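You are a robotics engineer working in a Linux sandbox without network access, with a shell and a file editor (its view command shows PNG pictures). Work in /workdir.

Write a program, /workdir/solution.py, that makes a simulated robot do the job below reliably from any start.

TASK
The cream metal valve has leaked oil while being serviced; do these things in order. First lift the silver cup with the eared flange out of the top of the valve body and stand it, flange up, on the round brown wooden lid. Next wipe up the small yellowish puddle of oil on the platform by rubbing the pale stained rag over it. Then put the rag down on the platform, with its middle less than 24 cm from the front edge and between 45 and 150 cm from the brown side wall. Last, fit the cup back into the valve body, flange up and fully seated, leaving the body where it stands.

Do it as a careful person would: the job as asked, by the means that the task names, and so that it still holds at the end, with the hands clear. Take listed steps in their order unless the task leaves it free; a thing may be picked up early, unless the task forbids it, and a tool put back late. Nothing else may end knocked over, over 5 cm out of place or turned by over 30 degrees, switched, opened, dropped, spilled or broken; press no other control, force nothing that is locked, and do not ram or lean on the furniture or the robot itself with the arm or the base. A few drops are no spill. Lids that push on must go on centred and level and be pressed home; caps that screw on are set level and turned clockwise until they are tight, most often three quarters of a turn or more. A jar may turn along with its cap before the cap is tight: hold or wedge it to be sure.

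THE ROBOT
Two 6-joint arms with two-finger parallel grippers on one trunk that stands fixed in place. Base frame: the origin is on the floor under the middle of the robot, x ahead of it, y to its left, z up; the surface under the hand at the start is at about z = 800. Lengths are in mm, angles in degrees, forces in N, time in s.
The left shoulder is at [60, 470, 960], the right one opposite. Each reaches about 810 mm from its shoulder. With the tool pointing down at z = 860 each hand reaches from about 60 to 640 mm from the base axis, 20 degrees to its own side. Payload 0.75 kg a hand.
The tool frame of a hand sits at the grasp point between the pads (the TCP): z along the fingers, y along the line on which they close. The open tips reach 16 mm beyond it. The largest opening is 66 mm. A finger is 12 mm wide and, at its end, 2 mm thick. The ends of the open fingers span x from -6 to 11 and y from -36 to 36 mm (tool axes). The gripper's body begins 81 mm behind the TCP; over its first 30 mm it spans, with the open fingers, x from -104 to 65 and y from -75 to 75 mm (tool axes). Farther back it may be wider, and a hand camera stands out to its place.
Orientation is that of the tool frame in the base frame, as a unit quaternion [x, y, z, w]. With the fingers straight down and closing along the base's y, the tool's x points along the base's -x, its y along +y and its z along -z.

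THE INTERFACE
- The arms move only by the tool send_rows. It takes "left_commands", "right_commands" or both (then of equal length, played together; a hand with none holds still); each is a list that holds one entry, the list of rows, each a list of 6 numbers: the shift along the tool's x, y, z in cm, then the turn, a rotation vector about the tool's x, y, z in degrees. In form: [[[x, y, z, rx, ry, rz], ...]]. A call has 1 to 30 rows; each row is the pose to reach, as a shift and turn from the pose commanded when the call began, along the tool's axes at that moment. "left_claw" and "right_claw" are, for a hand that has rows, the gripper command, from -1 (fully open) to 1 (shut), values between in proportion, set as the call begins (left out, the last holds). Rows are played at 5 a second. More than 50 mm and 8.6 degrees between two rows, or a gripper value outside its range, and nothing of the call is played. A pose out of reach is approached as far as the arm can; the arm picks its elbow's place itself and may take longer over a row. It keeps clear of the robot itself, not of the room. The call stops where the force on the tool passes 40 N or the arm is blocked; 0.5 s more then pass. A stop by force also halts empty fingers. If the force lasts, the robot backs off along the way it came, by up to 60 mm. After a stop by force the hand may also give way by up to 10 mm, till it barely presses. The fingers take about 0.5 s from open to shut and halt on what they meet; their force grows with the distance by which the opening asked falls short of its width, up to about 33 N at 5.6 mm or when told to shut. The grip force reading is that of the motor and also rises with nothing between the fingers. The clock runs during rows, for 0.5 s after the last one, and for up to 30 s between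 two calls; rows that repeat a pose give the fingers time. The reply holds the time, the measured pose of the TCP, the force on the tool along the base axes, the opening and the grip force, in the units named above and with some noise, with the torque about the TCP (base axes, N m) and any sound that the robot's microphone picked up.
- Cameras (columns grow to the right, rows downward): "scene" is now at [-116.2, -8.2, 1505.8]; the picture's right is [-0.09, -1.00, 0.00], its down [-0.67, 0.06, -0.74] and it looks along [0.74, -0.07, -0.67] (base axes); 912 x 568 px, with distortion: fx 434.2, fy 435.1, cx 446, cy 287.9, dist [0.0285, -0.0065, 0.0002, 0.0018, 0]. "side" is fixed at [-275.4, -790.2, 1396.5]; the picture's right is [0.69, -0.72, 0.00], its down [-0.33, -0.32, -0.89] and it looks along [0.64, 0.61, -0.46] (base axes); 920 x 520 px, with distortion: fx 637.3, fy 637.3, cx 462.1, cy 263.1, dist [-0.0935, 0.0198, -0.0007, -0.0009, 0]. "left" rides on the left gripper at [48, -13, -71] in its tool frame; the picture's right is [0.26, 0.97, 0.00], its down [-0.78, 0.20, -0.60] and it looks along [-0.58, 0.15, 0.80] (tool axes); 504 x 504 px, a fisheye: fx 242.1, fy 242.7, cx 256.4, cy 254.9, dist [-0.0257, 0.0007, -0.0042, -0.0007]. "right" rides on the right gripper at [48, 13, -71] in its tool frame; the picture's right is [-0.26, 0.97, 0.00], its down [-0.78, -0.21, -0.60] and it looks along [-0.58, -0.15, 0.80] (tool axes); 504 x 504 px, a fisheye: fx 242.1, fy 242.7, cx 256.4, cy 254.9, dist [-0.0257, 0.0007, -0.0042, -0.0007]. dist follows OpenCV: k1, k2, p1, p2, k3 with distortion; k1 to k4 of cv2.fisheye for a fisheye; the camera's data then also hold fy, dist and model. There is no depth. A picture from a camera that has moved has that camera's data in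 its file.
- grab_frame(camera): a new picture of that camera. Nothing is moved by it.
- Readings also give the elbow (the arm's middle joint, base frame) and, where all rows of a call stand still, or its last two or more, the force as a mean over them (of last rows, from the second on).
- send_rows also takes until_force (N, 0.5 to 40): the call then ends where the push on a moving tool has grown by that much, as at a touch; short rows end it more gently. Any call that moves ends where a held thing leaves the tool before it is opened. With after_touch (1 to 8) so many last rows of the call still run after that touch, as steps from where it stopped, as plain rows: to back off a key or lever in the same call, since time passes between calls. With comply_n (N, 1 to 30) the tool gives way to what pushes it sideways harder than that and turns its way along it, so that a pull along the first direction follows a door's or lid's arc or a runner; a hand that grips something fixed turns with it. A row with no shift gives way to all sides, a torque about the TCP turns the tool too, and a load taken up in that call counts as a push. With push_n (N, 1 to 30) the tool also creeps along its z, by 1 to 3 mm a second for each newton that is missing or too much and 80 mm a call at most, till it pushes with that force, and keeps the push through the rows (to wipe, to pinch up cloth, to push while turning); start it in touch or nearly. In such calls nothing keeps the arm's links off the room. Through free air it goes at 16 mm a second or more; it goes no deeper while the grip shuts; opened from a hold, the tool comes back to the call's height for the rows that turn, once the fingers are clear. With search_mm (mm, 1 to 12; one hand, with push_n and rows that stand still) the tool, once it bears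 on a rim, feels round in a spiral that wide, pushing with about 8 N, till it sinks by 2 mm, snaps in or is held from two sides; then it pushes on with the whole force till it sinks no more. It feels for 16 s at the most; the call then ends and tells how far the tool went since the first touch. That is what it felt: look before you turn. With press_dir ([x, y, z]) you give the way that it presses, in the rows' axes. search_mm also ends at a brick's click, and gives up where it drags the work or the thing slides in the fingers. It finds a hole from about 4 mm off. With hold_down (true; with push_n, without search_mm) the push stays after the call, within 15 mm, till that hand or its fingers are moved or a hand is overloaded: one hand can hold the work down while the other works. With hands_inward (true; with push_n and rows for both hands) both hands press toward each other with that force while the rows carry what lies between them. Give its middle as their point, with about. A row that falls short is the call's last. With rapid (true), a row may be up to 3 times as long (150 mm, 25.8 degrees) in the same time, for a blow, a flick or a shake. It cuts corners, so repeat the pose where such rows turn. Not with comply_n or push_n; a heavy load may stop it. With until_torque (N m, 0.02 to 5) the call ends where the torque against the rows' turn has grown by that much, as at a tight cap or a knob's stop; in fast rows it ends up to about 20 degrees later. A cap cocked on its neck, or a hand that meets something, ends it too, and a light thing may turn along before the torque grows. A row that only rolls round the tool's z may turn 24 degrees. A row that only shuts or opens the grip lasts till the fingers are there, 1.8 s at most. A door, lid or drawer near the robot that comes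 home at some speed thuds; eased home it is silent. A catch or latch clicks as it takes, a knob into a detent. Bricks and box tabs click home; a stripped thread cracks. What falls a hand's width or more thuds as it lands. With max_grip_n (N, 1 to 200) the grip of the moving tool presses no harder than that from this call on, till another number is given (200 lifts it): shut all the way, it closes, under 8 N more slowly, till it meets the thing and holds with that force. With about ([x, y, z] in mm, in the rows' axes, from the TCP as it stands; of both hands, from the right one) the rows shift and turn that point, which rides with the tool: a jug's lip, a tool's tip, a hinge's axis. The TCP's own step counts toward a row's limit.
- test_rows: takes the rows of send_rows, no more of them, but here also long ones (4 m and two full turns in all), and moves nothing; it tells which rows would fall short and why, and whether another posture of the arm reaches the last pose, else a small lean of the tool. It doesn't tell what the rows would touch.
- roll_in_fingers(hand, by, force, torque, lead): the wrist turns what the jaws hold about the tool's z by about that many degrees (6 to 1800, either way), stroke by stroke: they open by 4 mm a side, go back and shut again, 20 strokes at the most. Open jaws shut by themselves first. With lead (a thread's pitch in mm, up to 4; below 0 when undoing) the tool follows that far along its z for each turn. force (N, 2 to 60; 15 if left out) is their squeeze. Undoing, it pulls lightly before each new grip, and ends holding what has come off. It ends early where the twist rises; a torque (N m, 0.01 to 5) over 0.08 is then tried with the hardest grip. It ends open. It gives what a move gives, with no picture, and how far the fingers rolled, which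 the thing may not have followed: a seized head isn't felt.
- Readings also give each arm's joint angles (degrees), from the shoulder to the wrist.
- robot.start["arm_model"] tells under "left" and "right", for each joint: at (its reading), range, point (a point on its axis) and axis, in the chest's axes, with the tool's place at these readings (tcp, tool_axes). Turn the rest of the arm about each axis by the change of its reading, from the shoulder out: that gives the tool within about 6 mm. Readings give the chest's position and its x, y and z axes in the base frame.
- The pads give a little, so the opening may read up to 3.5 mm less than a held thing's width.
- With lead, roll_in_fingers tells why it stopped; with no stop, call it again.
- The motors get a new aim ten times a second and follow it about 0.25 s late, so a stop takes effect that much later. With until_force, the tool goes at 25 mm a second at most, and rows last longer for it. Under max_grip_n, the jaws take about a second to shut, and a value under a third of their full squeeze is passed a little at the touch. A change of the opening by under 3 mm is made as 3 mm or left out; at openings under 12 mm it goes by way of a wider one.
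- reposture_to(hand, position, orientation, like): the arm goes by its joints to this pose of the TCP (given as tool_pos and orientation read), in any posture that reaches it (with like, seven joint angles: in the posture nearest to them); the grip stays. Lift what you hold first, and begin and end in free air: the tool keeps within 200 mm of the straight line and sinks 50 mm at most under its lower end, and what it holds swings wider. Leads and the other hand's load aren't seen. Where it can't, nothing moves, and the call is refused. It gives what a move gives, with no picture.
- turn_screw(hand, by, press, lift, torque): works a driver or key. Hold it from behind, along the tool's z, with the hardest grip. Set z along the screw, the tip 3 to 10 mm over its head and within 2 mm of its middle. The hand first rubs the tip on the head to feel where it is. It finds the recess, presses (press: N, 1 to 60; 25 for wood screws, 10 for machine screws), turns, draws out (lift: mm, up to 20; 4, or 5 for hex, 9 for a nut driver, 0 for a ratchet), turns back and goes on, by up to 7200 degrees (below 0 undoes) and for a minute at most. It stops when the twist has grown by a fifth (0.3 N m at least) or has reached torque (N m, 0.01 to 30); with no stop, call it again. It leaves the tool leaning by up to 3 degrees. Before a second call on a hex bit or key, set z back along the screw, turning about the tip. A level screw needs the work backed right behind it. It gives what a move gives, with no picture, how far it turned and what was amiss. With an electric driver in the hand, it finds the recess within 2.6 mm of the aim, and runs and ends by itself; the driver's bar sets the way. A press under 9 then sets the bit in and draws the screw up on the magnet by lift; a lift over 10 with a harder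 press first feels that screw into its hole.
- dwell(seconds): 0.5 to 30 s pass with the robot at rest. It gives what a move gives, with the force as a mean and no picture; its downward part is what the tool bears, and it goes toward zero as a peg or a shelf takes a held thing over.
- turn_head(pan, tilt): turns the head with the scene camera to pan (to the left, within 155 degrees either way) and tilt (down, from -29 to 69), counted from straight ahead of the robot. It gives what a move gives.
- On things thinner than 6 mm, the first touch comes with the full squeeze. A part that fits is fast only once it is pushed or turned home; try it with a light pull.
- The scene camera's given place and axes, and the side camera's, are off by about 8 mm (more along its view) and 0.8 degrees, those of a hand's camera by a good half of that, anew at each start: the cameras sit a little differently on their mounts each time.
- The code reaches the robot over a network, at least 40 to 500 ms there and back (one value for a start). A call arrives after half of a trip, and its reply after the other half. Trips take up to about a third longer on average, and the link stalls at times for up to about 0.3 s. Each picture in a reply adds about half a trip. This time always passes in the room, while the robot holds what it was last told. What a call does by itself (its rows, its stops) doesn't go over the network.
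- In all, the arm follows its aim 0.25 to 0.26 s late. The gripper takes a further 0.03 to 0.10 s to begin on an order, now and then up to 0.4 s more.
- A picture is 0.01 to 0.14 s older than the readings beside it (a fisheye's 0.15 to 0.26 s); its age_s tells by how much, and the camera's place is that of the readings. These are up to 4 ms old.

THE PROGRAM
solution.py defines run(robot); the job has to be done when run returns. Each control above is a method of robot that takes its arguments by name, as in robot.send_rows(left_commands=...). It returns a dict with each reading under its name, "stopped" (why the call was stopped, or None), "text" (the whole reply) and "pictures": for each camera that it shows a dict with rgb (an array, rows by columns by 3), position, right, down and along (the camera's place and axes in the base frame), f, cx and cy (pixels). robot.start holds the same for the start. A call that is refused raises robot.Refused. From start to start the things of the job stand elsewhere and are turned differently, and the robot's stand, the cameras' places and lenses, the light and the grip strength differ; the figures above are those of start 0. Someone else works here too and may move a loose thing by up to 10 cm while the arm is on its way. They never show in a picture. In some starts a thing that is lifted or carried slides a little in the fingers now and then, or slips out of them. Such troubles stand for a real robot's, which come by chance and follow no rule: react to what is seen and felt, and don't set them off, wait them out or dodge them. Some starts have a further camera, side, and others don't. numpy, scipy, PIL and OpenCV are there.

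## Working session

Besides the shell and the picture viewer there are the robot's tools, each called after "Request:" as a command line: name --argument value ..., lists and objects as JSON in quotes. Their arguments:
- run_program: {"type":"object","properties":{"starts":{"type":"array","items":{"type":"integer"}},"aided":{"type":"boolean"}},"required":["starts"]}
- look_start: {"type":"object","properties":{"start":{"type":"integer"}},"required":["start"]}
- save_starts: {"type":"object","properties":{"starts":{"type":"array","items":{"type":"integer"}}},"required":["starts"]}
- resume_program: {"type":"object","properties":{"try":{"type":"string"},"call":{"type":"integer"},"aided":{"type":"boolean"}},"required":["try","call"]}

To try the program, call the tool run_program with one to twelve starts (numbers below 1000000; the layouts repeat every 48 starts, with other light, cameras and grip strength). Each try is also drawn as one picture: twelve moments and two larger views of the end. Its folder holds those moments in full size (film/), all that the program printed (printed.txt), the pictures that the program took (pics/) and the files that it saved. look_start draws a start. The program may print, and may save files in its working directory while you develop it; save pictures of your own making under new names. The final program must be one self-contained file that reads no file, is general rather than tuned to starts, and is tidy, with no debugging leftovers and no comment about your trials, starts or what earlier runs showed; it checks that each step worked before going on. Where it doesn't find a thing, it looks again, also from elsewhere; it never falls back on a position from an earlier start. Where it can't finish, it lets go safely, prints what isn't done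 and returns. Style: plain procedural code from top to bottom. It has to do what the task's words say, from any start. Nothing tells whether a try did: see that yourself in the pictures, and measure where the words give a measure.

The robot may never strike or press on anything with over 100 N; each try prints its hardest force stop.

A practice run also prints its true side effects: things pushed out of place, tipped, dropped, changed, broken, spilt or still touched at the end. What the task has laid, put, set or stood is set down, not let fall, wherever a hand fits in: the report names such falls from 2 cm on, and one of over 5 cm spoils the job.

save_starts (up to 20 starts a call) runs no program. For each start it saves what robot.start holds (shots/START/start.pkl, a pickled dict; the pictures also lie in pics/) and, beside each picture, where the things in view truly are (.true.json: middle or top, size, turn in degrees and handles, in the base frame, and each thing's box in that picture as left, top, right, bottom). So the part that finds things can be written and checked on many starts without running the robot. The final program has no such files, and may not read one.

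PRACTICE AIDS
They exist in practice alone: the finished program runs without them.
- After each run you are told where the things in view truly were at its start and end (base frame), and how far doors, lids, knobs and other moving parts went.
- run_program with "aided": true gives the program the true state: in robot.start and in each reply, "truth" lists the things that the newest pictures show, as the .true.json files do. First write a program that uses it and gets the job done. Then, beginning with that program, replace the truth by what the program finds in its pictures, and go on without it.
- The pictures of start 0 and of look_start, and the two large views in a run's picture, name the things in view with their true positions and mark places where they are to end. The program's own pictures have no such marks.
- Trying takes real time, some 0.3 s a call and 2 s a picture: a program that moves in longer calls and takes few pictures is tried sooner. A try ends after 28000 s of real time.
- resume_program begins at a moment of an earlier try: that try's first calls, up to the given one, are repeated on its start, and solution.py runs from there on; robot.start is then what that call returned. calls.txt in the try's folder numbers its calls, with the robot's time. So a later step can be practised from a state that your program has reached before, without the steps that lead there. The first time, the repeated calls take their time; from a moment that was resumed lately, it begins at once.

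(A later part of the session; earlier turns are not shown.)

View /workdir/dev/m.png

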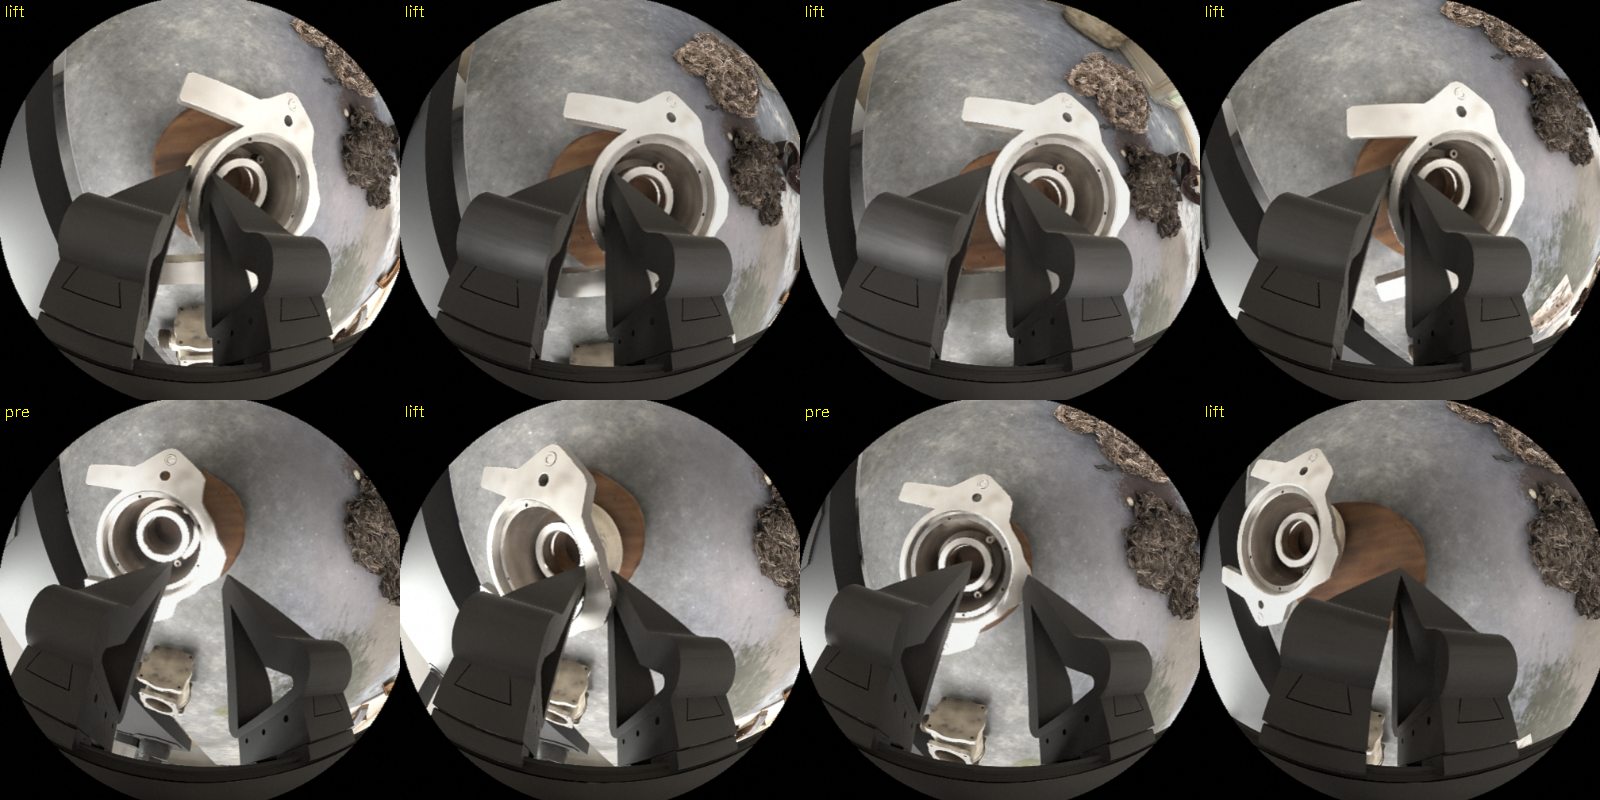

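```bash
cd /workdir; ls; ls dev runs; cat dev/p1_head.py dev/p2_arm.py
```

```text
dev
pics
runs
shots
solution.py
start0
summ.py
dev:
ba.py
base.py
circ.py
dbg.py
e1.py
e2.py
e3.py
e4.py
e5.py
fing.py
fing2.py
fr.py
fr2.py
geo.py
lib.py
m.png
m2.png
mont.py
p1_head.py
p2_arm.py
p3_cam.py
p4_things.py
poses0.pkl
t1.py
t2.py

runs:
003_start0
004_start1
004_start3
004_start6
005_start22
005_start27
005_start7
006_start0
007_start0
008_start0
"""Service the valve: cup onto the lid, wipe up the oil, lay the rag down, cup back into the body.

Lengths are in mm and angles in degrees. A pose is a 4 x 4 matrix in the base frame.
"""
import cv2
import numpy as np
from scipy import ndimage, optimize
from scipy.spatial.transform import Rotation

HANDS = ("left", "right")
UP = np.array([0.0, 0.0, 1.0])

# The arms: the readings that are real joints, how far each joint's command has to lead it
# before it moves, and how far the command lies off it under the arm's own weight.
JOINTS = [0, 1, 3, 4, 5, 6]
JOINT_PLAY = np.array([0.15, 1.05, 0.36, 0.12, 0.2, 0.18])
JOINT_SAG = np.array([0.0, -1.2, -0.4, 0.0, 0.3, 0.0])
MAX_OPENING = 66.0
TIP = np.array([3.0, 0.0, 16.0])  # the middle of the fingertips in the tool frame


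class Trouble(Exception):
    """A step can't be finished."""


# ---------------------------------------------------------------- poses

def make_pose(position=(0, 0, 0), rotation=np.eye(3)):
    pose = np.eye(4)
    pose[:3, :3] = rotation
    pose[:3, 3] = position
    return pose


def turn(vector):
    return Rotation.from_rotvec(np.asarray(vector, float), degrees=True).as_matrix()


def turn_vector(rotation):
    return Rotation.from_matrix(rotation).as_rotvec(degrees=True)


def apply(pose, points):
    return np.asarray(points, float) @ pose[:3, :3].T + pose[:3, 3]


def shifted(pose, shift):
    return make_pose(pose[:3, 3] + shift, pose[:3, :3])


def nudged(pose, step):
    """The pose after a shift and a turn about its own origin, both along the base axes."""
    return make_pose(pose[:3, 3] + step[:3], turn(step[3:]) @ pose[:3, :3])


def difference(start, goal):
    """The step that nudges start into goal."""
    return np.r_[goal[:3, 3] - start[:3, 3], turn_vector(goal[:3, :3] @ start[:3, :3].T)]


def length(vector):
    return np.linalg.norm(vector, axis=-1)


def unit(vector):
    return vector / np.maximum(length(vector), 1e-9)[..., None]


def wrap(angle):
    return (angle + 180.0) % 360.0 - 180.0


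def angle_between(a, b):
    return np.degrees(np.arccos(np.clip(np.dot(a, b), -1.0, 1.0)))


def yaw_of(pose):
    return np.degrees(np.arctan2(pose[1, 0], pose[0, 0]))


def pointing_down(position, yaw=0.0):
    return make_pose(position, turn([0, 0, yaw]) @ turn([0, 180, 0]))


# ---------------------------------------------------------------- the arms

def forward(bot, hand, angles):
    """The tool's pose at these joint angles, and its change per degree of each joint."""
    model = bot["arms"][hand]
    link = make_pose(bot["chest"])
    axes, points = [], []
    for joint, angle in zip(JOINTS, angles):
        axis, point = unit(np.array(model["axis"][joint])), np.array(model["point"][joint])
        axes.append(link[:3, :3] @ axis)
        points.append(apply(link, point))
        rotation = turn(axis * (angle - model["at"][joint]))
        link = link @ make_pose(point - rotation @ point, rotation)
    pose = link @ make_pose(model["tcp"], turn(turn_vector(np.array(model["tool_axes"]).T)))
    axes = np.array(axes)
    return pose, np.vstack([np.radians(np.cross(axes, pose[:3, 3] - points)).T, axes.T])


def solve_joints(bot, hand, goal, angles):
    """The joint angles near the given ones that bring the tool to goal, or as near as they can."""
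    scale = np.array([1, 1, 1, 4, 4, 4.0])
    for _ in range(40):
        pose, jacobian = forward(bot, hand, angles)
        miss = difference(pose, goal) * scale
        if length(miss) < 0.02:
            break
        jacobian = jacobian * scale[:, None]
        step = np.linalg.solve(jacobian.T @ jacobian + 0.01 * np.eye(6), jacobian.T @ miss)
        angles = angles + step * min(1.0, 15.0 / np.abs(step).max())
    return angles


def read_pose(bot, hand):
    read = bot["read"]
    return make_pose(read[hand + "_tool_pos"], Rotation.from_quat(read[hand + "_orientation"]).as_matrix())


def joint_angles(bot, hand):
    """The true joint angles: the readings, sharpened by the finer reading of the tool, and the joints' bias."""
    angles = np.array(bot["read"][hand + "_joint angles"], float)[JOINTS]
    return solve_joints(bot, hand, read_pose(bot, hand), angles) + bot["bias"][hand]


def tool_pose(bot, hand):
    return forward(bot, hand, joint_angles(bot, hand))[0]


def follow(bot, hand, path, rest=1, **options):
    """Play a list of joint angles, leading each joint by its play in the way that it has to go."""
    start = joint_angles(bot, hand)
    lead = bot["slack"][hand]
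    offset = JOINT_SAG - bot["bias"][hand]
    back = np.linalg.inv(forward(bot, hand, start + offset + lead)[0])
    track = np.vstack([start, path])
    rows = []
    for index in range(1, len(track)):
        ahead = track[min(index + 2, len(track) - 1)] - track[index - 1]
        urge = np.clip((np.abs(ahead) - 0.05) / 0.35, 0.0, 1.0)
        lead = lead + urge * (np.sign(ahead) * JOINT_PLAY - lead)
        row = back @ forward(bot, hand, track[index] + offset + lead)[0]
        rows.append([float(value) for value in np.r_[row[:3, 3] / 10.0, turn_vector(row[:3, :3])]])
    bot["read"] = bot["robot"].send_rows(**{hand + "_commands": [rows + rows[-1:] * rest]}, **options)
    reached = joint_angles(bot, hand)
    moved = np.clip((np.abs(reached - start) - 0.08) / 0.15, 0.0, 1.0)
    way = np.sign(np.where(np.abs(reached - start) > 1.0, lead, reached - start))
    stuck = np.clip(lead + track[-1] - reached, -JOINT_PLAY, JOINT_PLAY)
    bot["slack"][hand] = stuck + moved * (way * JOINT_PLAY - stuck)
    return bot["read"]["stopped"]


def move(bot, hand, goal, speed=120.0, rest=1, **options):
    """Go to goal in a straight line with a soft start and end. Returns why it was stopped, or None."""
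    start = tool_pose(bot, hand)
    step = difference(start, goal)
    count = int(np.ceil(max(2.0, 5.0 * length(step[:3]) / speed, length(step[3:]) / 4.5)))
    shares = np.arange(1, count + 1) / count
    shares = shares - 0.5 * np.sin(2 * np.pi * shares) / (2 * np.pi)
    path = [joint_angles(bot, hand)]
    for share in shares:
        path.append(solve_joints(bot, hand, nudged(start, step * share), path[-1]))
    path = path[1:]
    for first in range(0, count, 27):
        stopped = follow(bot, hand, path[first:first + 27], rest if first + 27 >= count else 0, **options)
        if stopped:
            return stopped
    return None


def settle(bot, hand, goal, tolerance=1.0, speed=60.0, tries=5):
    """Go to goal and correct until the readings agree with it."""
    for _ in range(tries):
        miss = difference(tool_pose(bot, hand), goal)
        if length(miss[:2]) < tolerance and abs(miss[2]) < 1.5 * tolerance and length(miss[3:]) < 0.8 * tolerance:
            break
        move(bot, hand, goal, speed)


def set_opening(bot, hand, opening, rows=3, **options):
    claw = 1.0 - 2.0 * opening / MAX_OPENING
    bot["read"] = bot["robot"].send_rows(
        **{hand + "_commands": [[[0.0] * 6] * rows], hand + "_claw": float(claw)}, **options)
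    return bot["read"][hand + "_opening"]
```

```bash
cd /workdir; cat dev/p3_cam.py dev/p4_things.py
```

```text
# ---------------------------------------------------------------- cameras

def project(picture, points):
    """The pixels at which points of the base frame appear."""
    local = (np.asarray(points, float) - picture["pose"][:3, 3]) @ picture["pose"][:3, :3]
    x, y, z = local[..., 0], local[..., 1], local[..., 2]
    k = picture["dist"]
    if picture["model"] == "fisheye":
        radius = np.hypot(x, y) + 1e-9
        angle = np.minimum(np.arctan2(radius, z), 1.5)
        square = angle ** 2
        gain = angle * (1 + square * (k[0] + square * (k[1] + square * (k[2] + square * k[3])))) / radius
        a, b = x * gain, y * gain
    else:
        z = np.maximum(z, 0.45 * np.hypot(x, y) + 1e-6)
        x, y = x / z, y / z
        square = x * x + y * y
        gain = 1 + square * (k[0] + square * (k[1] + square * k[4]))
        a = x * gain + 2 * k[2] * x * y + k[3] * (square + 2 * x * x)
        b = y * gain + 2 * k[3] * x * y + k[2] * (square + 2 * y * y)
    return np.stack([picture["f"] * a + picture["cx"], picture["fy"] * b + picture["cy"]], axis=-1)


def sample(image, pixels, order=1):
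    return ndimage.map_coordinates(image, [pixels[..., 1], pixels[..., 0]], order=order, mode="nearest")


def finger_edges(opening):
    """Points and directions along the fingers' outlines as a hand camera sees them, in the tool frame."""
    points, tangents = [], []
    for side in (-1, 1):
        for start, end, count in (((17.8, 21.8, -30), (9.0, 3.1, 13.7), 20), ((6.0, 0, 16), (0.2, 0, 16), 8),
                                  ((-2.2, 0.3, 13.4), (-25.1, 6.6, -50), 25)):
            line = (np.linspace(start, end, count) + [0, opening / 2, 0]) * [1, side, 1]
            points.append(line)
            tangents.append(np.tile(side * unit(line[-1] - line[0]), (count, 1)))
    return np.vstack(points), np.vstack(tangents)


def open_view(picture, tool, opening):
    """The pixels of a hand camera that show the room rather than the gripper or the lens's black border."""
    free = np.zeros(picture["grey"].shape, np.uint8)
    cv2.circle(free, (int(picture["cx"]), int(picture["cy"])), int(0.99 * picture["f"]), 1, -1)
    tip = [(8.5, 0, 16), (-1.3, 0, 16), (8.5, 2.2, 16), (-1.3, 2.2, 16)]
    knee = [(18, 4.5, -30), (-18, 4.5, -30), (18, 22, -30), (-18, 22, -30)]
    root = [(27, 5, -42), (27, 28, -42), (-27, 6, -52), (-27, 28, -52), (20, 8, -66), (20, 30, -66)]
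    base = [(-24, 8, -80), (-24, 34, -80), (20, 8, -80), (20, 34, -80)]
    for side in (-1, 1):
        for corners in (tip + knee, knee + root, root + base):
            corners = (np.array(corners) + [0, opening / 2, 0]) * [1, side, 1]
            between = np.linspace(corners[:, None], corners[None, :], 5).reshape(-1, 3)
            pixels = np.round(project(picture, apply(tool, between))).astype(np.int32)
            cv2.fillConvexPoly(free, cv2.convexHull(pixels), 0)
    rail = np.r_[np.linspace((-18, -150, -76), (-18, 150, -76), 20), np.linspace((-18, 150, -130), (-18, -150, -130), 20)]
    cv2.fillPoly(free, [np.round(project(picture, apply(tool, rail))).astype(np.int32)], 0)
    return cv2.erode(free, np.ones((5, 5), np.uint8))


def prepare(bot, camera, shot):
    """A picture with its camera's corrected pose, a smoothed grey image and a mask of the usable pixels."""
    picture = {"fy": shot["f"], "dist": np.zeros(5), "model": "radial", **shot}
    axes = np.column_stack([shot["right"], shot["down"], shot["along"]])
    picture["pose"] = make_pose(shot["position"], turn(turn_vector(axes)))
    picture["grey"] = ndimage.gaussian_filter(np.sqrt(shot["rgb"].mean(axis=2)), 0.7)
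    picture["free"] = np.ones(picture["grey"].shape, np.uint8)
    if camera in HANDS:
        tool = picture["tool"] = tool_pose(bot, camera)
        picture["opening"] = bot["read"][camera + "_opening"]
        picture["pose"] = tool @ bot["mount"][camera] @ np.linalg.inv(read_pose(bot, camera)) @ picture["pose"]
        picture["motors"] = joint_angles(bot, camera) - bot["bias"][camera]
        picture["free"] = open_view(picture, tool, picture["opening"])
    picture["free"][[0, -1], :] = 0
    picture["free"][:, [0, -1]] = 0
    return picture


def look(bot, camera):
    if camera in HANDS:
        bot["read"] = bot["robot"].dwell(seconds=0.5)
    return prepare(bot, camera, bot["robot"].grab_frame(camera=camera)["pictures"][camera])


# ---------------------------------------------------------------- fitting outlines to pictures

def outline_in_picture(picture, pose, points, tangents):
    """The pixels of an outline and their normals, which point to the outline's bright side."""
    pixels = project(picture, apply(pose, points))
    along = unit(project(picture, apply(pose, points + 0.1 * tangents)) - pixels)
    return pixels, np.stack([-along[..., 1], along[..., 0]], axis=-1)


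def nearest_edges(picture, pixels, normals, signed, reach):
    """For each pixel the offset along its normal to the best edge within reach, and that edge's strength."""
    steps = np.arange(-reach - 1.5, reach + 1.51, 0.5)
    places = pixels[:, None] + normals[:, None] * steps[None, :, None]
    grey = sample(picture["grey"], places)
    rise = (grey[:, 4:] - grey[:, :-4]) * sample(picture["free"], places[:, 2:-2], order=0)
    rise = np.where(signed[:, None], rise, np.abs(rise))
    before, here, after = rise[:, :-2], rise[:, 1:-1], rise[:, 2:]
    steps = steps[3:-3]
    peaks = np.where((here >= before) & (here >= after), np.maximum(here, 0), 0)
    best = np.argmax(np.sqrt(peaks) * (1 - 0.5 * (steps / reach) ** 2), axis=1)
    pick = (np.arange(len(best)), best)
    fine = (after[pick] - before[pick]) / np.maximum(4 * here[pick] - 2 * before[pick] - 2 * after[pick], 1e-6)
    return steps[best] + 0.5 * np.clip(fine, -1, 1), peaks[pick]


def fit_outline(pictures, edges, pose, spread, reaches=(8, 5, 3, 2), prior=None):
    """Refine a thing's pose so that its edges lie on those of the pictures.

    edges(eye, picture) gives the thing's points, directions and whether their bright side is known, as seen
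    from eye in its own frame. spread tells how far the pose may stray from prior along and about the base axes.
    Returns the pose and the share of the outline in view that lies on an edge.
    """
    prior = pose if prior is None else prior
    stiffness = 1.0 / np.asarray(spread, float) ** 2
    share = 0.0
    for reach in reaches:
        matches = []
        for picture in pictures:
            points, tangents, signed = edges(apply(np.linalg.inv(pose), picture["pose"][:3, 3]), picture)
            pixels, normals = outline_in_picture(picture, pose, points, tangents)
            seen = sample(picture["free"], pixels, order=0) > 0
            offsets, strengths = nearest_edges(picture, pixels[seen], normals[seen], signed[seen], reach)
            targets = pixels[seen] + normals[seen] * offsets[:, None]
            matches.append((picture, points[seen], normals[seen], targets, np.clip(strengths / 0.7 - 0.2, 0, 1)))
        trust = np.concatenate([match[4] for match in matches])
        if len(trust) < 25:
            return pose, 0.0
        for _ in range(4):
            tried = [pose] + [nudged(pose, 0.01 * axis) for axis in np.eye(6)]
            misses = np.array([np.concatenate([((project(picture, apply(trial, points)) - targets) * normals).sum(axis=1)
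                                               for picture, points, normals, targets, _ in matches]) for trial in tried])
            slopes = (misses[1:] - misses[0]) / 0.01
            scale = 0.25 * reach
            weights = trust / (1 + (misses[0] / scale) ** 2) / (2 * scale) ** 2
            step = np.linalg.solve((slopes * weights) @ slopes.T + np.diag(stiffness),
                                   stiffness * difference(pose, prior) - (slopes * weights) @ misses[0])
            pose = nudged(pose, step)
        share = float(np.mean(trust * np.exp(-0.5 * (misses[0] / 0.8) ** 2)))
    return pose, share


def calibrate_camera(bot, hand, pictures):
    """Find where a hand's camera truly sits from the fingers' outlines. Returns how well they fit."""
    pictures = [{**picture, "pose": np.linalg.inv(picture["tool"]) @ picture["pose"],
                 "free": np.ones_like(picture["free"])} for picture in pictures]
    shifts = np.stack(np.meshgrid(np.arange(-12, 12.1, 1.0), np.arange(-10, 10.1, 1.0), np.arange(-14, 14.1, 2.0)), -1)
    shifts = shifts.reshape(-1, 1, 3)
    scores = 0.0
    for picture in pictures:
        points, tangents = finger_edges(picture["opening"])
        pixels, normals = outline_in_picture(picture, np.eye(4), points[::2] + shifts, tangents[::2])
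        rise = sample(picture["grey"], pixels + 2 * normals) - sample(picture["grey"], pixels - 2 * normals)
        scores = scores + np.tanh(rise / 1.5).sum(axis=1)
    fingers, share = fit_outline(pictures, fingers_seen, make_pose(shifts[np.argmax(scores), 0]),
                                 [5, 5, 6, 0.3, 0.3, 0.3], (5, 3, 2, 2), prior=np.eye(4))
    if share > 0.5:
        bot["mount"][hand] = np.linalg.inv(fingers) @ bot["mount"][hand]
    return share


def fingers_seen(eye, picture):
    points, tangents = finger_edges(picture["opening"])
    return points, tangents, np.ones(len(points), bool)


# ---------------------------------------------------------------- the things' shapes

def ring(radius, z, count, bright_outside):
    angles = np.linspace(0, 2 * np.pi, count, endpoint=False)
    points = np.column_stack([radius * np.cos(angles), radius * np.sin(angles), np.full(count, float(z))])
    tangents = np.column_stack([-np.sin(angles), np.cos(angles), np.zeros(count)])
    return points, tangents if bright_outside else -tangents


FLANGE_HALF = [(7.0, 48.5), (11.9, 45.3), (16.4, 40.3), (23.0, 36.0), (29.5, 31.0), (34.6, 25.5), (49.8, 24.0), (63.8, 4.2),
               (63.6, -0.3), (50.4, -17.8), (51.4, -54.0), (37.2, -55.0), (34.4, -23.8), (29.0, -29.2), (22.5, -34.4), (15.5, -38.0), (8.0, -40.3), (0, -41.1)]


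def flange_outline():
    half = np.array(FLANGE_HALF)
    corners = np.vstack([half, half[-2::-1] * [-1, 1]])
    points, tangents = [], []
    for start, end in zip(corners, np.roll(corners, -1, axis=0)):
        count = max(1, int(length(end - start) / 3.0))
        for share in (np.arange(count) + 0.5) / count:
            points.append([*(start + share * (end - start)), 0.0])
            tangents.append([*unit(end - start), 0.0])
    return np.array(points), np.array(tangents)

FLANGE = flange_outline()

def through_mouth(eye, points, radius, z):
    """Which points below a round mouth at height z can be seen through it."""
    crossing = points + (eye - points) * ((z - points[:, 2]) / (eye[2] - points[:, 2]))[:, None]
    return length(crossing[:, :2]) < radius - 1.0


def cup_edges(eye, picture):
    points, tangents = FLANGE
    outward = np.cross(UP, tangents)
    keep = (unit(eye - points) * outward).sum(axis=1) < (0.05 if picture["model"] == "fisheye" else 1.0)
    parts = [(points[keep], tangents[keep])]
    for radius, z, count, bright_outside in ((32.0, -7.7, 50, True), (21.25, -28.0, 36, False), (15.5, -28.0, 30, True)):
        points, tangents = ring(radius, z, count, bright_outside)
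        keep = through_mouth(eye, points, 35.5, 0.0) & (through_mouth(eye, points, 32.0, -7.7) | (z > -10))
        parts.append((points[keep], tangents[keep]))
    points, tangents = (np.vstack(column) for column in zip(*parts))
    return points, tangents, np.ones(len(points), bool)


def top_view(picture, image, z, box, cell):
    """The picture laid flat on the plane at height z. Rows run along x and columns along y."""
    x, y = np.meshgrid(np.arange(box[0], box[1], cell), np.arange(box[2], box[3], cell), indexing="ij")
    pixels = project(picture, np.stack([x, y, np.full(x.shape, float(z))], axis=-1)).astype(np.float32)
    flat = cv2.remap(image.astype(np.float32), pixels, None, cv2.INTER_LINEAR, borderMode=cv2.BORDER_REPLICATE)
    return flat, cv2.remap(picture["free"], pixels, None, cv2.INTER_NEAREST) > 0


def search_outline(picture, edges, rotations, z, box, count=6, cell=2.0):
    """The likeliest poses, best first, of a thing whose origin is at height z and within box."""
    flat, free = top_view(picture, picture["grey"], z, np.add(box, [-80, 80, -80, 80]), cell)
    slope = np.stack(np.gradient(ndimage.gaussian_filter(flat, 0.7)))
    slope = slope / (np.hypot(*slope) + 0.25) * ndimage.binary_erosion(free)
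    slope = ndimage.gaussian_filter(slope, (0, 0.6, 0.6)).astype(np.float32)
    eye, half = picture["pose"][:3, 3], int(80 / cell)
    middle = np.array([(box[0] + box[1]) / 2, (box[2] + box[3]) / 2, z])
    found = []
    for rotation in rotations:
        pose = make_pose(middle, rotation)
        points, tangents, signed = edges(apply(np.linalg.inv(pose), eye), picture)
        ends = apply(pose, np.stack([points[signed], points[signed] + 0.1 * tangents[signed]]))
        ends = eye + (ends - eye) * ((z - eye[2]) / (ends[..., 2] - eye[2]))[..., None]
        bright = np.cross(unit(ends[1] - ends[0]), UP)
        cells = np.clip(np.round((ends[0] - middle)[:, :2] / cell).astype(int) + half, 0, 2 * half)
        score = 0.0
        for axis in (0, 1):
            kernel = np.zeros((2 * half + 1, 2 * half + 1), np.float32)
            np.add.at(kernel, tuple(cells.T), bright[:, axis] / len(cells))
            score = score + cv2.matchTemplate(slope[axis], kernel, cv2.TM_CCORR)
        row, column = np.unravel_index(np.argmax(score), score.shape)
        found.append((score[row, column], make_pose([box[0] + row * cell, box[2] + column * cell, z], rotation)))
    found.sort(key=lambda item: -item[0])
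    return [pose for _, pose in found[:count]]


def seated_rotation(yaw):
    """How the cup lies in a body that leans toward its threaded stub."""
    return turn([0, 0, yaw + 12.0]) @ turn([7.0, 0, 0]) @ turn([0, 0, -12.0])


def new_bot(robot):
    return {"robot": robot, "read": robot.start, "arms": robot.start["arm_model"],
            "chest": np.array(robot.start["chest position"], float),
            "bias": {hand: np.zeros(6) for hand in HANDS},
            "slack": {hand: np.zeros(6) for hand in HANDS}, "mount": {hand: np.eye(4) for hand in HANDS}}


def calibrate_arm(bot, hand, sightings, cup):
    """Find the joints' bias from views of the seated cup: each the motors' angles and the cup's pose in the tool frame."""
    def misses(values):
        pose = nudged(cup, values[6:])
        seen = [difference(pose, forward(bot, hand, motors + values[:6])[0] @ local) / [0.6, 0.6, 0.8, 0.5, 0.5, 0.4]
                for motors, local in sightings]
        return np.r_[np.ravel(seen), values / [1.5, 1, 1, 3.5, 2.5, 3.5, 12, 12, 0.5, 0.4, 0.4, 1.5]]
    values = optimize.least_squares(misses, np.zeros(12), loss="soft_l1", f_scale=2.0).x
    bot["bias"][hand] = values[:6]
    return nudged(cup, values[6:])

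def find_near(picture, edges, pose, span=30):
    x, y, z = pose[:3, 3]
    rotations = [turn([0, 0, yaw]) @ pose[:3, :3] for yaw in range(-10, 11, 5)]
    guesses = [guess for rise in (-20, -10, 0, 10, 20)
               for guess in search_outline(picture, edges, rotations, z + rise, (x - span, x + span, y - span, y + span), 1)]
    return max((fit_outline([picture], edges, guess, [20, 20, 20, 8, 8, 10], (10, 6, 4, 3, 2, 2)) for guess in guesses + [pose]), key=lambda fit: fit[1])
```

```bash
cd /workdir; cat dev/dbg.py dev/lib.py dev/mont.py dev/e4.py dev/e5.py
```

```text
import pickle
np.set_printoptions(suppress=True, linewidth=200, precision=1)
SNAPS = []
_look = look
def look(bot, camera, tag=''):
    if camera in HANDS:
        bot["read"] = bot["robot"].dwell(seconds=0.5)
    r = bot["robot"].grab_frame(camera=camera)
    shot = r["pictures"][camera]
    bot['truth'] = {t['name']: t for t in r.get('truth', [])}
    d = dict(camera=camera, shot=shot, tag=tag, truth=bot['truth'], bot={k: ({a: b for a, b in v.items() if a != 'pictures'} if k == 'read' else v) for k, v in bot.items() if k in ('read', 'arms', 'chest', 'slack', 'mount', 'bias')})
    pickle.dump(d, open('s%03d.pkl' % len(SNAPS), 'wb')); SNAPS.append(1)
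    return prepare(bot, camera, shot)
def truth(r, name):
    for t in r['truth']:
        if t['name'] == name: return t
def true_cup(robot):
    R = seated_rotation(truth(robot.start, 'flanged cup')['yaw'])
    return make_pose(np.array(truth(robot.start, 'valve body seat')['top']) + 56 * R[:, 2], R)
def state(bot, hand):
    r = bot['read']
    return 't%.1f p%s F%s op%.1f/%.0f %s' % (r['time'], r[hand + '_tool_pos'], r.get(hand + '_mean force', r[hand + '_contact_force']), r[hand + '_opening'], r[hand + '_finger_force'], r['stopped'] or '')
SH = {'left': np.array([60, 470, 960.]), 'right': np.array([60, -470, 960.])}
def leaning(hand, position, roll, lean):
    d = np.asarray(position) - SH[hand]; az = np.degrees(np.arctan2(d[1], d[0]))
    return make_pose(position, turn([0, 0, az]) @ turn([0, -lean, 0]) @ turn([0, 0, roll]) @ turn([0, 180, 0]))
def log(*a):
    with open('log.txt', 'a') as f: print(*a, file=f)
def grip_pose(phi, flip, lean, depth, tilt, rg):
    # cup frame; radial is +y before the turn by phi - 90
    R = turn([tilt, 0, 0]) @ turn([0, lean, 0]) @ turn([0, 0, 180 * flip]) @ turn([0, 180, 0])
    tip = np.array([0, rg, -7.7]) + R[:, 2] * (depth - 7.7) / -R[2, 2]
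    return make_pose(rotation=turn([0, 0, phi - 90])) @ make_pose(tip - R @ TIP, R)
def startup(robot, hands=HANDS):
    bot = new_bot(robot); cup = true_cup(robot)
    for hand in HANDS:
        if hand in hands:
            a = look(bot, hand, 'cal'); set_opening(bot, hand, 25); b = look(bot, hand, 'cal'); set_opening(bot, hand, 66)
            log(calibrate_camera(bot, hand, [a, b]), difference(np.eye(4), bot['mount'][hand]))
    move(bot, 'right', leaning('right', [350, -400, 1080], 0, 0))
    return bot, cup
def calib(bot, hand, cup, poses):
    S = []
    for g in poses:
        move(bot, hand, g); p = look(bot, hand, 'view'); pose, q = find_near(p, cup_edges, cup)
        if q > .6: S.append((p['motors'], np.linalg.inv(p['tool']) @ pose))
    c = calibrate_arm(bot, hand, S, cup); log('bias', hand, len(S), bot['bias'][hand], difference(cup, c)); return c
def grip_pose2(phi, flip, lean, depth, tilt):
    R = turn([tilt, 0, 0]) @ turn([0, lean, 0]) @ turn([0, 0, 180 * flip]) @ turn([0, 180, 0])
    back = np.linspace(0, 55, 56)
    face = np.vstack([np.column_stack([x0 + k * back, 0.1 * back, 16 - back]) for x0, k in ((8.0, 0.21), (-1.3, -0.36))])
    outward = np.sign(R[1, 1])
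    inner = (face * [1, -outward, 1] - TIP) @ R.T - [0, 0, depth]
    inner = inner[inner[:, 2] < 0]
    bore = np.where(inner[:, 2] > -7.7, 35.5, 32.0 + 0.08 * (inner[:, 2] + 7.7))
    xs = np.arange(-20, 20.1, 0.5)
    room = np.array([np.min(np.sqrt(np.maximum(bore ** 2 - (inner[:, 0] + x) ** 2, 0)) - inner[:, 1]) for x in xs])
    x, yin = xs[np.argmax(room)], room.max()
    fl = np.vstack([FLANGE[0], FLANGE[0] - [0, 0, 7]]) @ turn([0, 0, phi - 90])
    fl = fl[fl[:, 1] > 0]
    loc = (fl - [x, 0, -depth]) @ R + TIP; b = 16 - loc[:, 2]
    on = (b > 0) & (loc[:, 0] < 8 + .21 * b + 1) & (loc[:, 0] > -1.3 - .36 * b - 1)
    yout = np.max(outward * loc[on, 1] - 0.1 * b[on])
    tip = np.array([x, (yin + yout) / 2, -depth])
    return make_pose(rotation=turn([0, 0, phi - 90])) @ make_pose(tip - R @ TIP, R), yout - yin, x
def jmove(bot, hand, q):
    q0 = joint_angles(bot, hand); n = int(np.ceil(np.abs(q - q0).max() / 4)) + 1
    path = list(np.linspace(q0, q, n + 1)[1:])
    for k in range(0, n, 27): follow(bot, hand, path[k:k + 27], 0)
def best_q(bot, hand, g):
    d = g[:3, 3] - SH[hand]; az = np.degrees(np.arctan2(d[1], d[0]))
    q = solve_joints(bot, hand, g, np.array([-az if hand == 'left' else az, 20, 80, 0, 70, wrap(az - yaw_of(g) - 180) * (-1 if hand == 'left' else 1)]))
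    q[5] = wrap(q[5]); return q
import glob,pickle,json,types,time
exec(''.join(open(f).read() for f in sorted(glob.glob('/workdir/dev/p[0-9]_*.py'))))
from mont import mont,scat
np.set_printoptions(suppress=True,linewidth=200,precision=2)
def L(run,n): return pickle.load(open(f'/workdir/runs/{run}/{n}.pkl','rb'))
def shot(s):
    d=pickle.load(open(f'/workdir/shots/{s}/start.pkl','rb')); T={}
    for f in glob.glob(f'/workdir/shots/{s}/pics/*.true.json'):
        for t in json.load(open(f))['things']: T[t['name']]=t
    return new_bot(types.SimpleNamespace(start=d)),d,T
def draw(p,edges,pose,size=400,pad=1.25,im=None,mask=True):
    pts,tg,sg=edges(apply(np.linalg.inv(pose),p['pose'][:3,3]),p); uv=project(p,apply(pose,pts))
    c=(uv.max(0)+uv.min(0))/2; r=(uv.max(0)-uv.min(0)).max()/2*pad; s=size/(2*r)
    M=np.array([[s,0,size/2-s*c[0]],[0,s,size/2-s*c[1]]]); src=p['rgb'][:,:,::-1].copy()
    if mask: src[p['free']==0]=src[p['free']==0]//2+np.array([60,0,0],np.uint8)
    im=cv2.warpAffine(src,M,(size,size),flags=cv2.INTER_CUBIC)
    for u,g in zip(uv@M[:,:2].T+M[:,2],sg): cv2.circle(im,(int(round(u[0])),int(round(u[1]))),1,(0,0,255) if g else (0,255,0),-1)
    return im
def label(im,t): cv2.putText(im,t,(4,16),0,.5,(0,255,255),1); return im
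def snaps(run,tag=None):
    out=[]
    for f in sorted(glob.glob(f'/workdir/runs/{run}/s[0-9]*.pkl')):
        d=pickle.load(open(f,'rb'))
        if tag is None or d['tag'].startswith(tag):
            p=prepare(d['bot'],d['camera'],d['shot']); p.update(tag=d['tag'],truth=d['truth'],bot=d['bot'],camera=d['camera'],n=int(f[-7:-4])); out.append(p)
    return out
def tcup(T):
    R=seated_rotation((T['flanged cup']['yaw']+wrap(T['valve body']['yaw']-12-T['flanged cup']['yaw'])/2)); return make_pose(np.array(T['valve body seat']['top'])+55.5*R[:,2],R)
def findcup(p,pose):
    x,y=pose[:2,3]
    c=[k for z in (-20,-10,0,10,20) for k in search_outline(p,cup_edges,[turn([0,0,a])@pose[:3,:3] for a in range(-10,11,5)],pose[2,3]+z,(x-30,x+30,y-30,y+30),1)]
    return max((fit_outline([p],cup_edges,k,[20,20,20,5,5,10],(10,6,4,3,2,2)) for k in c),key=lambda x:x[1])
def rect(p,pose,half=70,s=6,z=0):
    g=(np.arange(2*half*s)-half*s)/s; X,Y=np.meshgrid(g,-g)
    uv=project(p,apply(pose,np.stack([X,Y,z+0*X],-1))).astype(np.float32)
    im=cv2.remap(p['rgb'][:,:,::-1],uv,None,cv2.INTER_CUBIC)
    for a in range(-half,half,10):
        for b in range(-half,half,10): cv2.circle(im,(half*s+s*a,half*s-s*b),1 if a and b else 2,(0,0,255) if a and b else (255,0,0),-1)
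    return im
def tbody(T,h=8):
    R=turn([0,0,T['valve body seat']['yaw']])@turn([7,0,0]); return make_pose(np.array(T['valve body seat']['top'])+h*R[:,2],R)
import cv2,numpy as np,sys
def mont(ims,cols,out):
    h=max(i.shape[0] for i in ims);w=max(i.shape[1] for i in ims)
    rows=(len(ims)+cols-1)//cols
    M=np.zeros((rows*h,cols*w,3),np.uint8)
    for k,i in enumerate(ims):
        if i.ndim==2: i=cv2.cvtColor(i,cv2.COLOR_GRAY2BGR)
        M[k//cols*h:k//cols*h+i.shape[0],k%cols*w:k%cols*w+i.shape[1]]=i
    cv2.imwrite(out,M)
def scat(x,y,c=None,w=270,h=190):
    im=np.full((h,w,3),255,np.uint8); x=np.array(x);y=np.array(y)
    X=lambda v:int(10+(v-x.min())/(np.ptp(x)+1e-9)*(w-20)); Y=lambda v:int(h-15-(v-y.min())/(np.ptp(y)+1e-9)*(h-30))
    cv2.line(im,(X(0),0),(X(0),h),(200,)*3); cv2.line(im,(0,Y(0)),(w,Y(0)),(200,)*3)
    c=np.zeros(len(x)) if c is None else (c-np.min(c))/np.ptp(c)
    for a,b,k in zip(x,y,c): cv2.circle(im,(X(a),Y(b)),2,(int(255*(1-k)),0,int(255*k)),-1)
    cv2.putText(im,'x %.2f..%.2f y %.2f..%.2f'%(x.min(),x.max(),y.min(),y.max()),(3,11),0,.4,(0,0,0)); cv2.rectangle(im,(0,0),(w,h),(0,0,0))
    return im
def run(robot):
    bot, cup = startup(robot); inv = np.linalg.inv
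    G = grip_pose(-90, 1, 0, 22, 0, 36.4)
    g = cup @ G; log(solve_joints(bot, 'left', g, joint_angles(bot, 'left')))
    above = make_pose(cup[:3, 3] + [0, 0, 70], g[:3, :3])
    cup = calib(bot, 'left', cup, [pointing_down(cup[:3, 3] + [20, 0, 80]), above])
    g = cup @ G; ax = cup[:3, 2]
    set_opening(bot, 'left', 26)
    settle(bot, 'left', shifted(g, 35 * ax))
    p = look(bot, 'left', 'pre'); cup, q = find_near(p, cup_edges, cup); g = cup @ G
    out = unit((cup[:3, 3] - SH['right']) * [1, 1, 0])
    move(bot, 'right', leaning('right', cup[:3, 3] - out * 130 + [0, 0, -20], 0, 45))
    def seen(tag):
        p = look(bot, 'left', tag); pose, q = find_near(p, cup_edges, p['tool'] @ inv(G))
        log(tag, '%.2f' % q, 'inhand', difference(np.eye(4), G @ inv(p['tool']) @ pose), 'world', difference(np.eye(4), inv(cup) @ pose), state(bot, 'left'), [(t['centre'], t['yaw'], t['tilt']) for t in map(bot['truth'].get, ('flanged cup', 'valve body')) if t])
        return inv(p['tool']) @ pose
    settle(bot, 'left', g, speed=40); seen('down'); look(bot, 'right', 'side')
    set_opening(bot, 'left', 0); seen('shut'); look(bot, 'right', 'side')
    move(bot, 'left', shifted(g, 30 * ax), 25); seen('lift'); look(bot, 'right', 'side')
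    robot.dwell(seconds=10); H = seen('wait')
    lid = np.array(truth(robot.start, 'wooden lid')['centre'])
    onlid = make_pose([lid[0], lid[1], 838 + 56], turn([0, 0, yaw_of(cup)]))
    move(bot, 'left', shifted(onlid, [0, 0, 70]) @ inv(H)); H = seen('carried')
    settle(bot, 'left', shifted(onlid, [0, 0, 10]) @ inv(H))
    for z in (4, 0, -4):
        move(bot, 'left', shifted(onlid, [0, 0, z]) @ inv(H), 10); seen('set%d' % z)
    set_opening(bot, 'left', 26); seen('open')
    move(bot, 'left', shifted(tool_pose(bot, 'left'), [0, 0, 80]))
    seat = cup[:3, 3] - 46 * ax
    for roll, lean, h in ((60, 0, 50), (0, 0, 40), (0, -30, 40), (-90, 0, 40)):
        move(bot, 'left', leaning('left', seat + [0, 0, h], roll, lean)); look(bot, 'left', 'body')
    move(bot, 'left', leaning('left', [300, 350, 1080], 0, 0))
    look(bot, 'right', 'side'); look(bot, 'scene', 'scene')
TR = TRIALS
def run(robot):
    inv = np.linalg.inv
    bot = new_bot(robot) if 'arm_model' in robot.start else None
    bot['mount']['left'] = nudged(np.eye(4), np.array([5, 1.9, -4.8, 0, .4, .1])); bot['bias']['left'] = np.array([-0.2, 0.4, -0.3, -0.7, -0.3, -0.7])
    cup = make_pose([363, 289, 894], turn([0, 0, -114]))
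    jmove(bot, 'right', best_q(bot, 'right', leaning('right', [350, -400, 1080], 0, 0)))
    for phi, flip, lean, depth, tilt in TR:
        G, w, x = grip_pose2(phi, flip, lean, depth, tilt); g = cup @ G
        q = best_q(bot, 'left', shifted(g, [0, 0, 90])); log('---', phi, flip, lean, depth, tilt, 'width %.1f' % w, x, q)
        if abs(q[5]) > 170 or q[4] > 122: continue
        jmove(bot, 'left', q); set_opening(bot, 'left', w + 16)
        settle(bot, 'left', shifted(g, [0, 0, depth + 15]))
        p = look(bot, 'left', 'pre'); cup, qq = find_near(p, cup_edges, cup); g = cup @ G
        if qq < .6: log('lost'); return
        def seen(tag):
            p = look(bot, 'left', tag); pose, q = find_near(p, cup_edges, p['tool'] @ inv(G))
            log(tag, '%.2f' % q, difference(np.eye(4), make_pose(rotation=turn([0, 0, 90 - phi])) @ G @ inv(p['tool']) @ pose @ make_pose(rotation=turn([0, 0, phi - 90]))), bot['read']['left_opening'], bot['read']['stopped'] or '')
            return inv(p['tool']) @ pose if q > .6 else inv(G)
        settle(bot, 'left', g, speed=40)
        set_opening(bot, 'left', 0)
        move(bot, 'left', shifted(g, [0, 0, 15]), 25); seen('lift')
        robot.dwell(seconds=15); H = seen('wait')
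        move(bot, 'left', shifted(cup, [0, 0, 6]) @ inv(H), 20); move(bot, 'left', shifted(cup, [0, 0, -2]) @ inv(H), 20)
        set_opening(bot, 'left', w + 16)
        move(bot, 'left', shifted(tool_pose(bot, 'left'), [0, 0, 90]))
```

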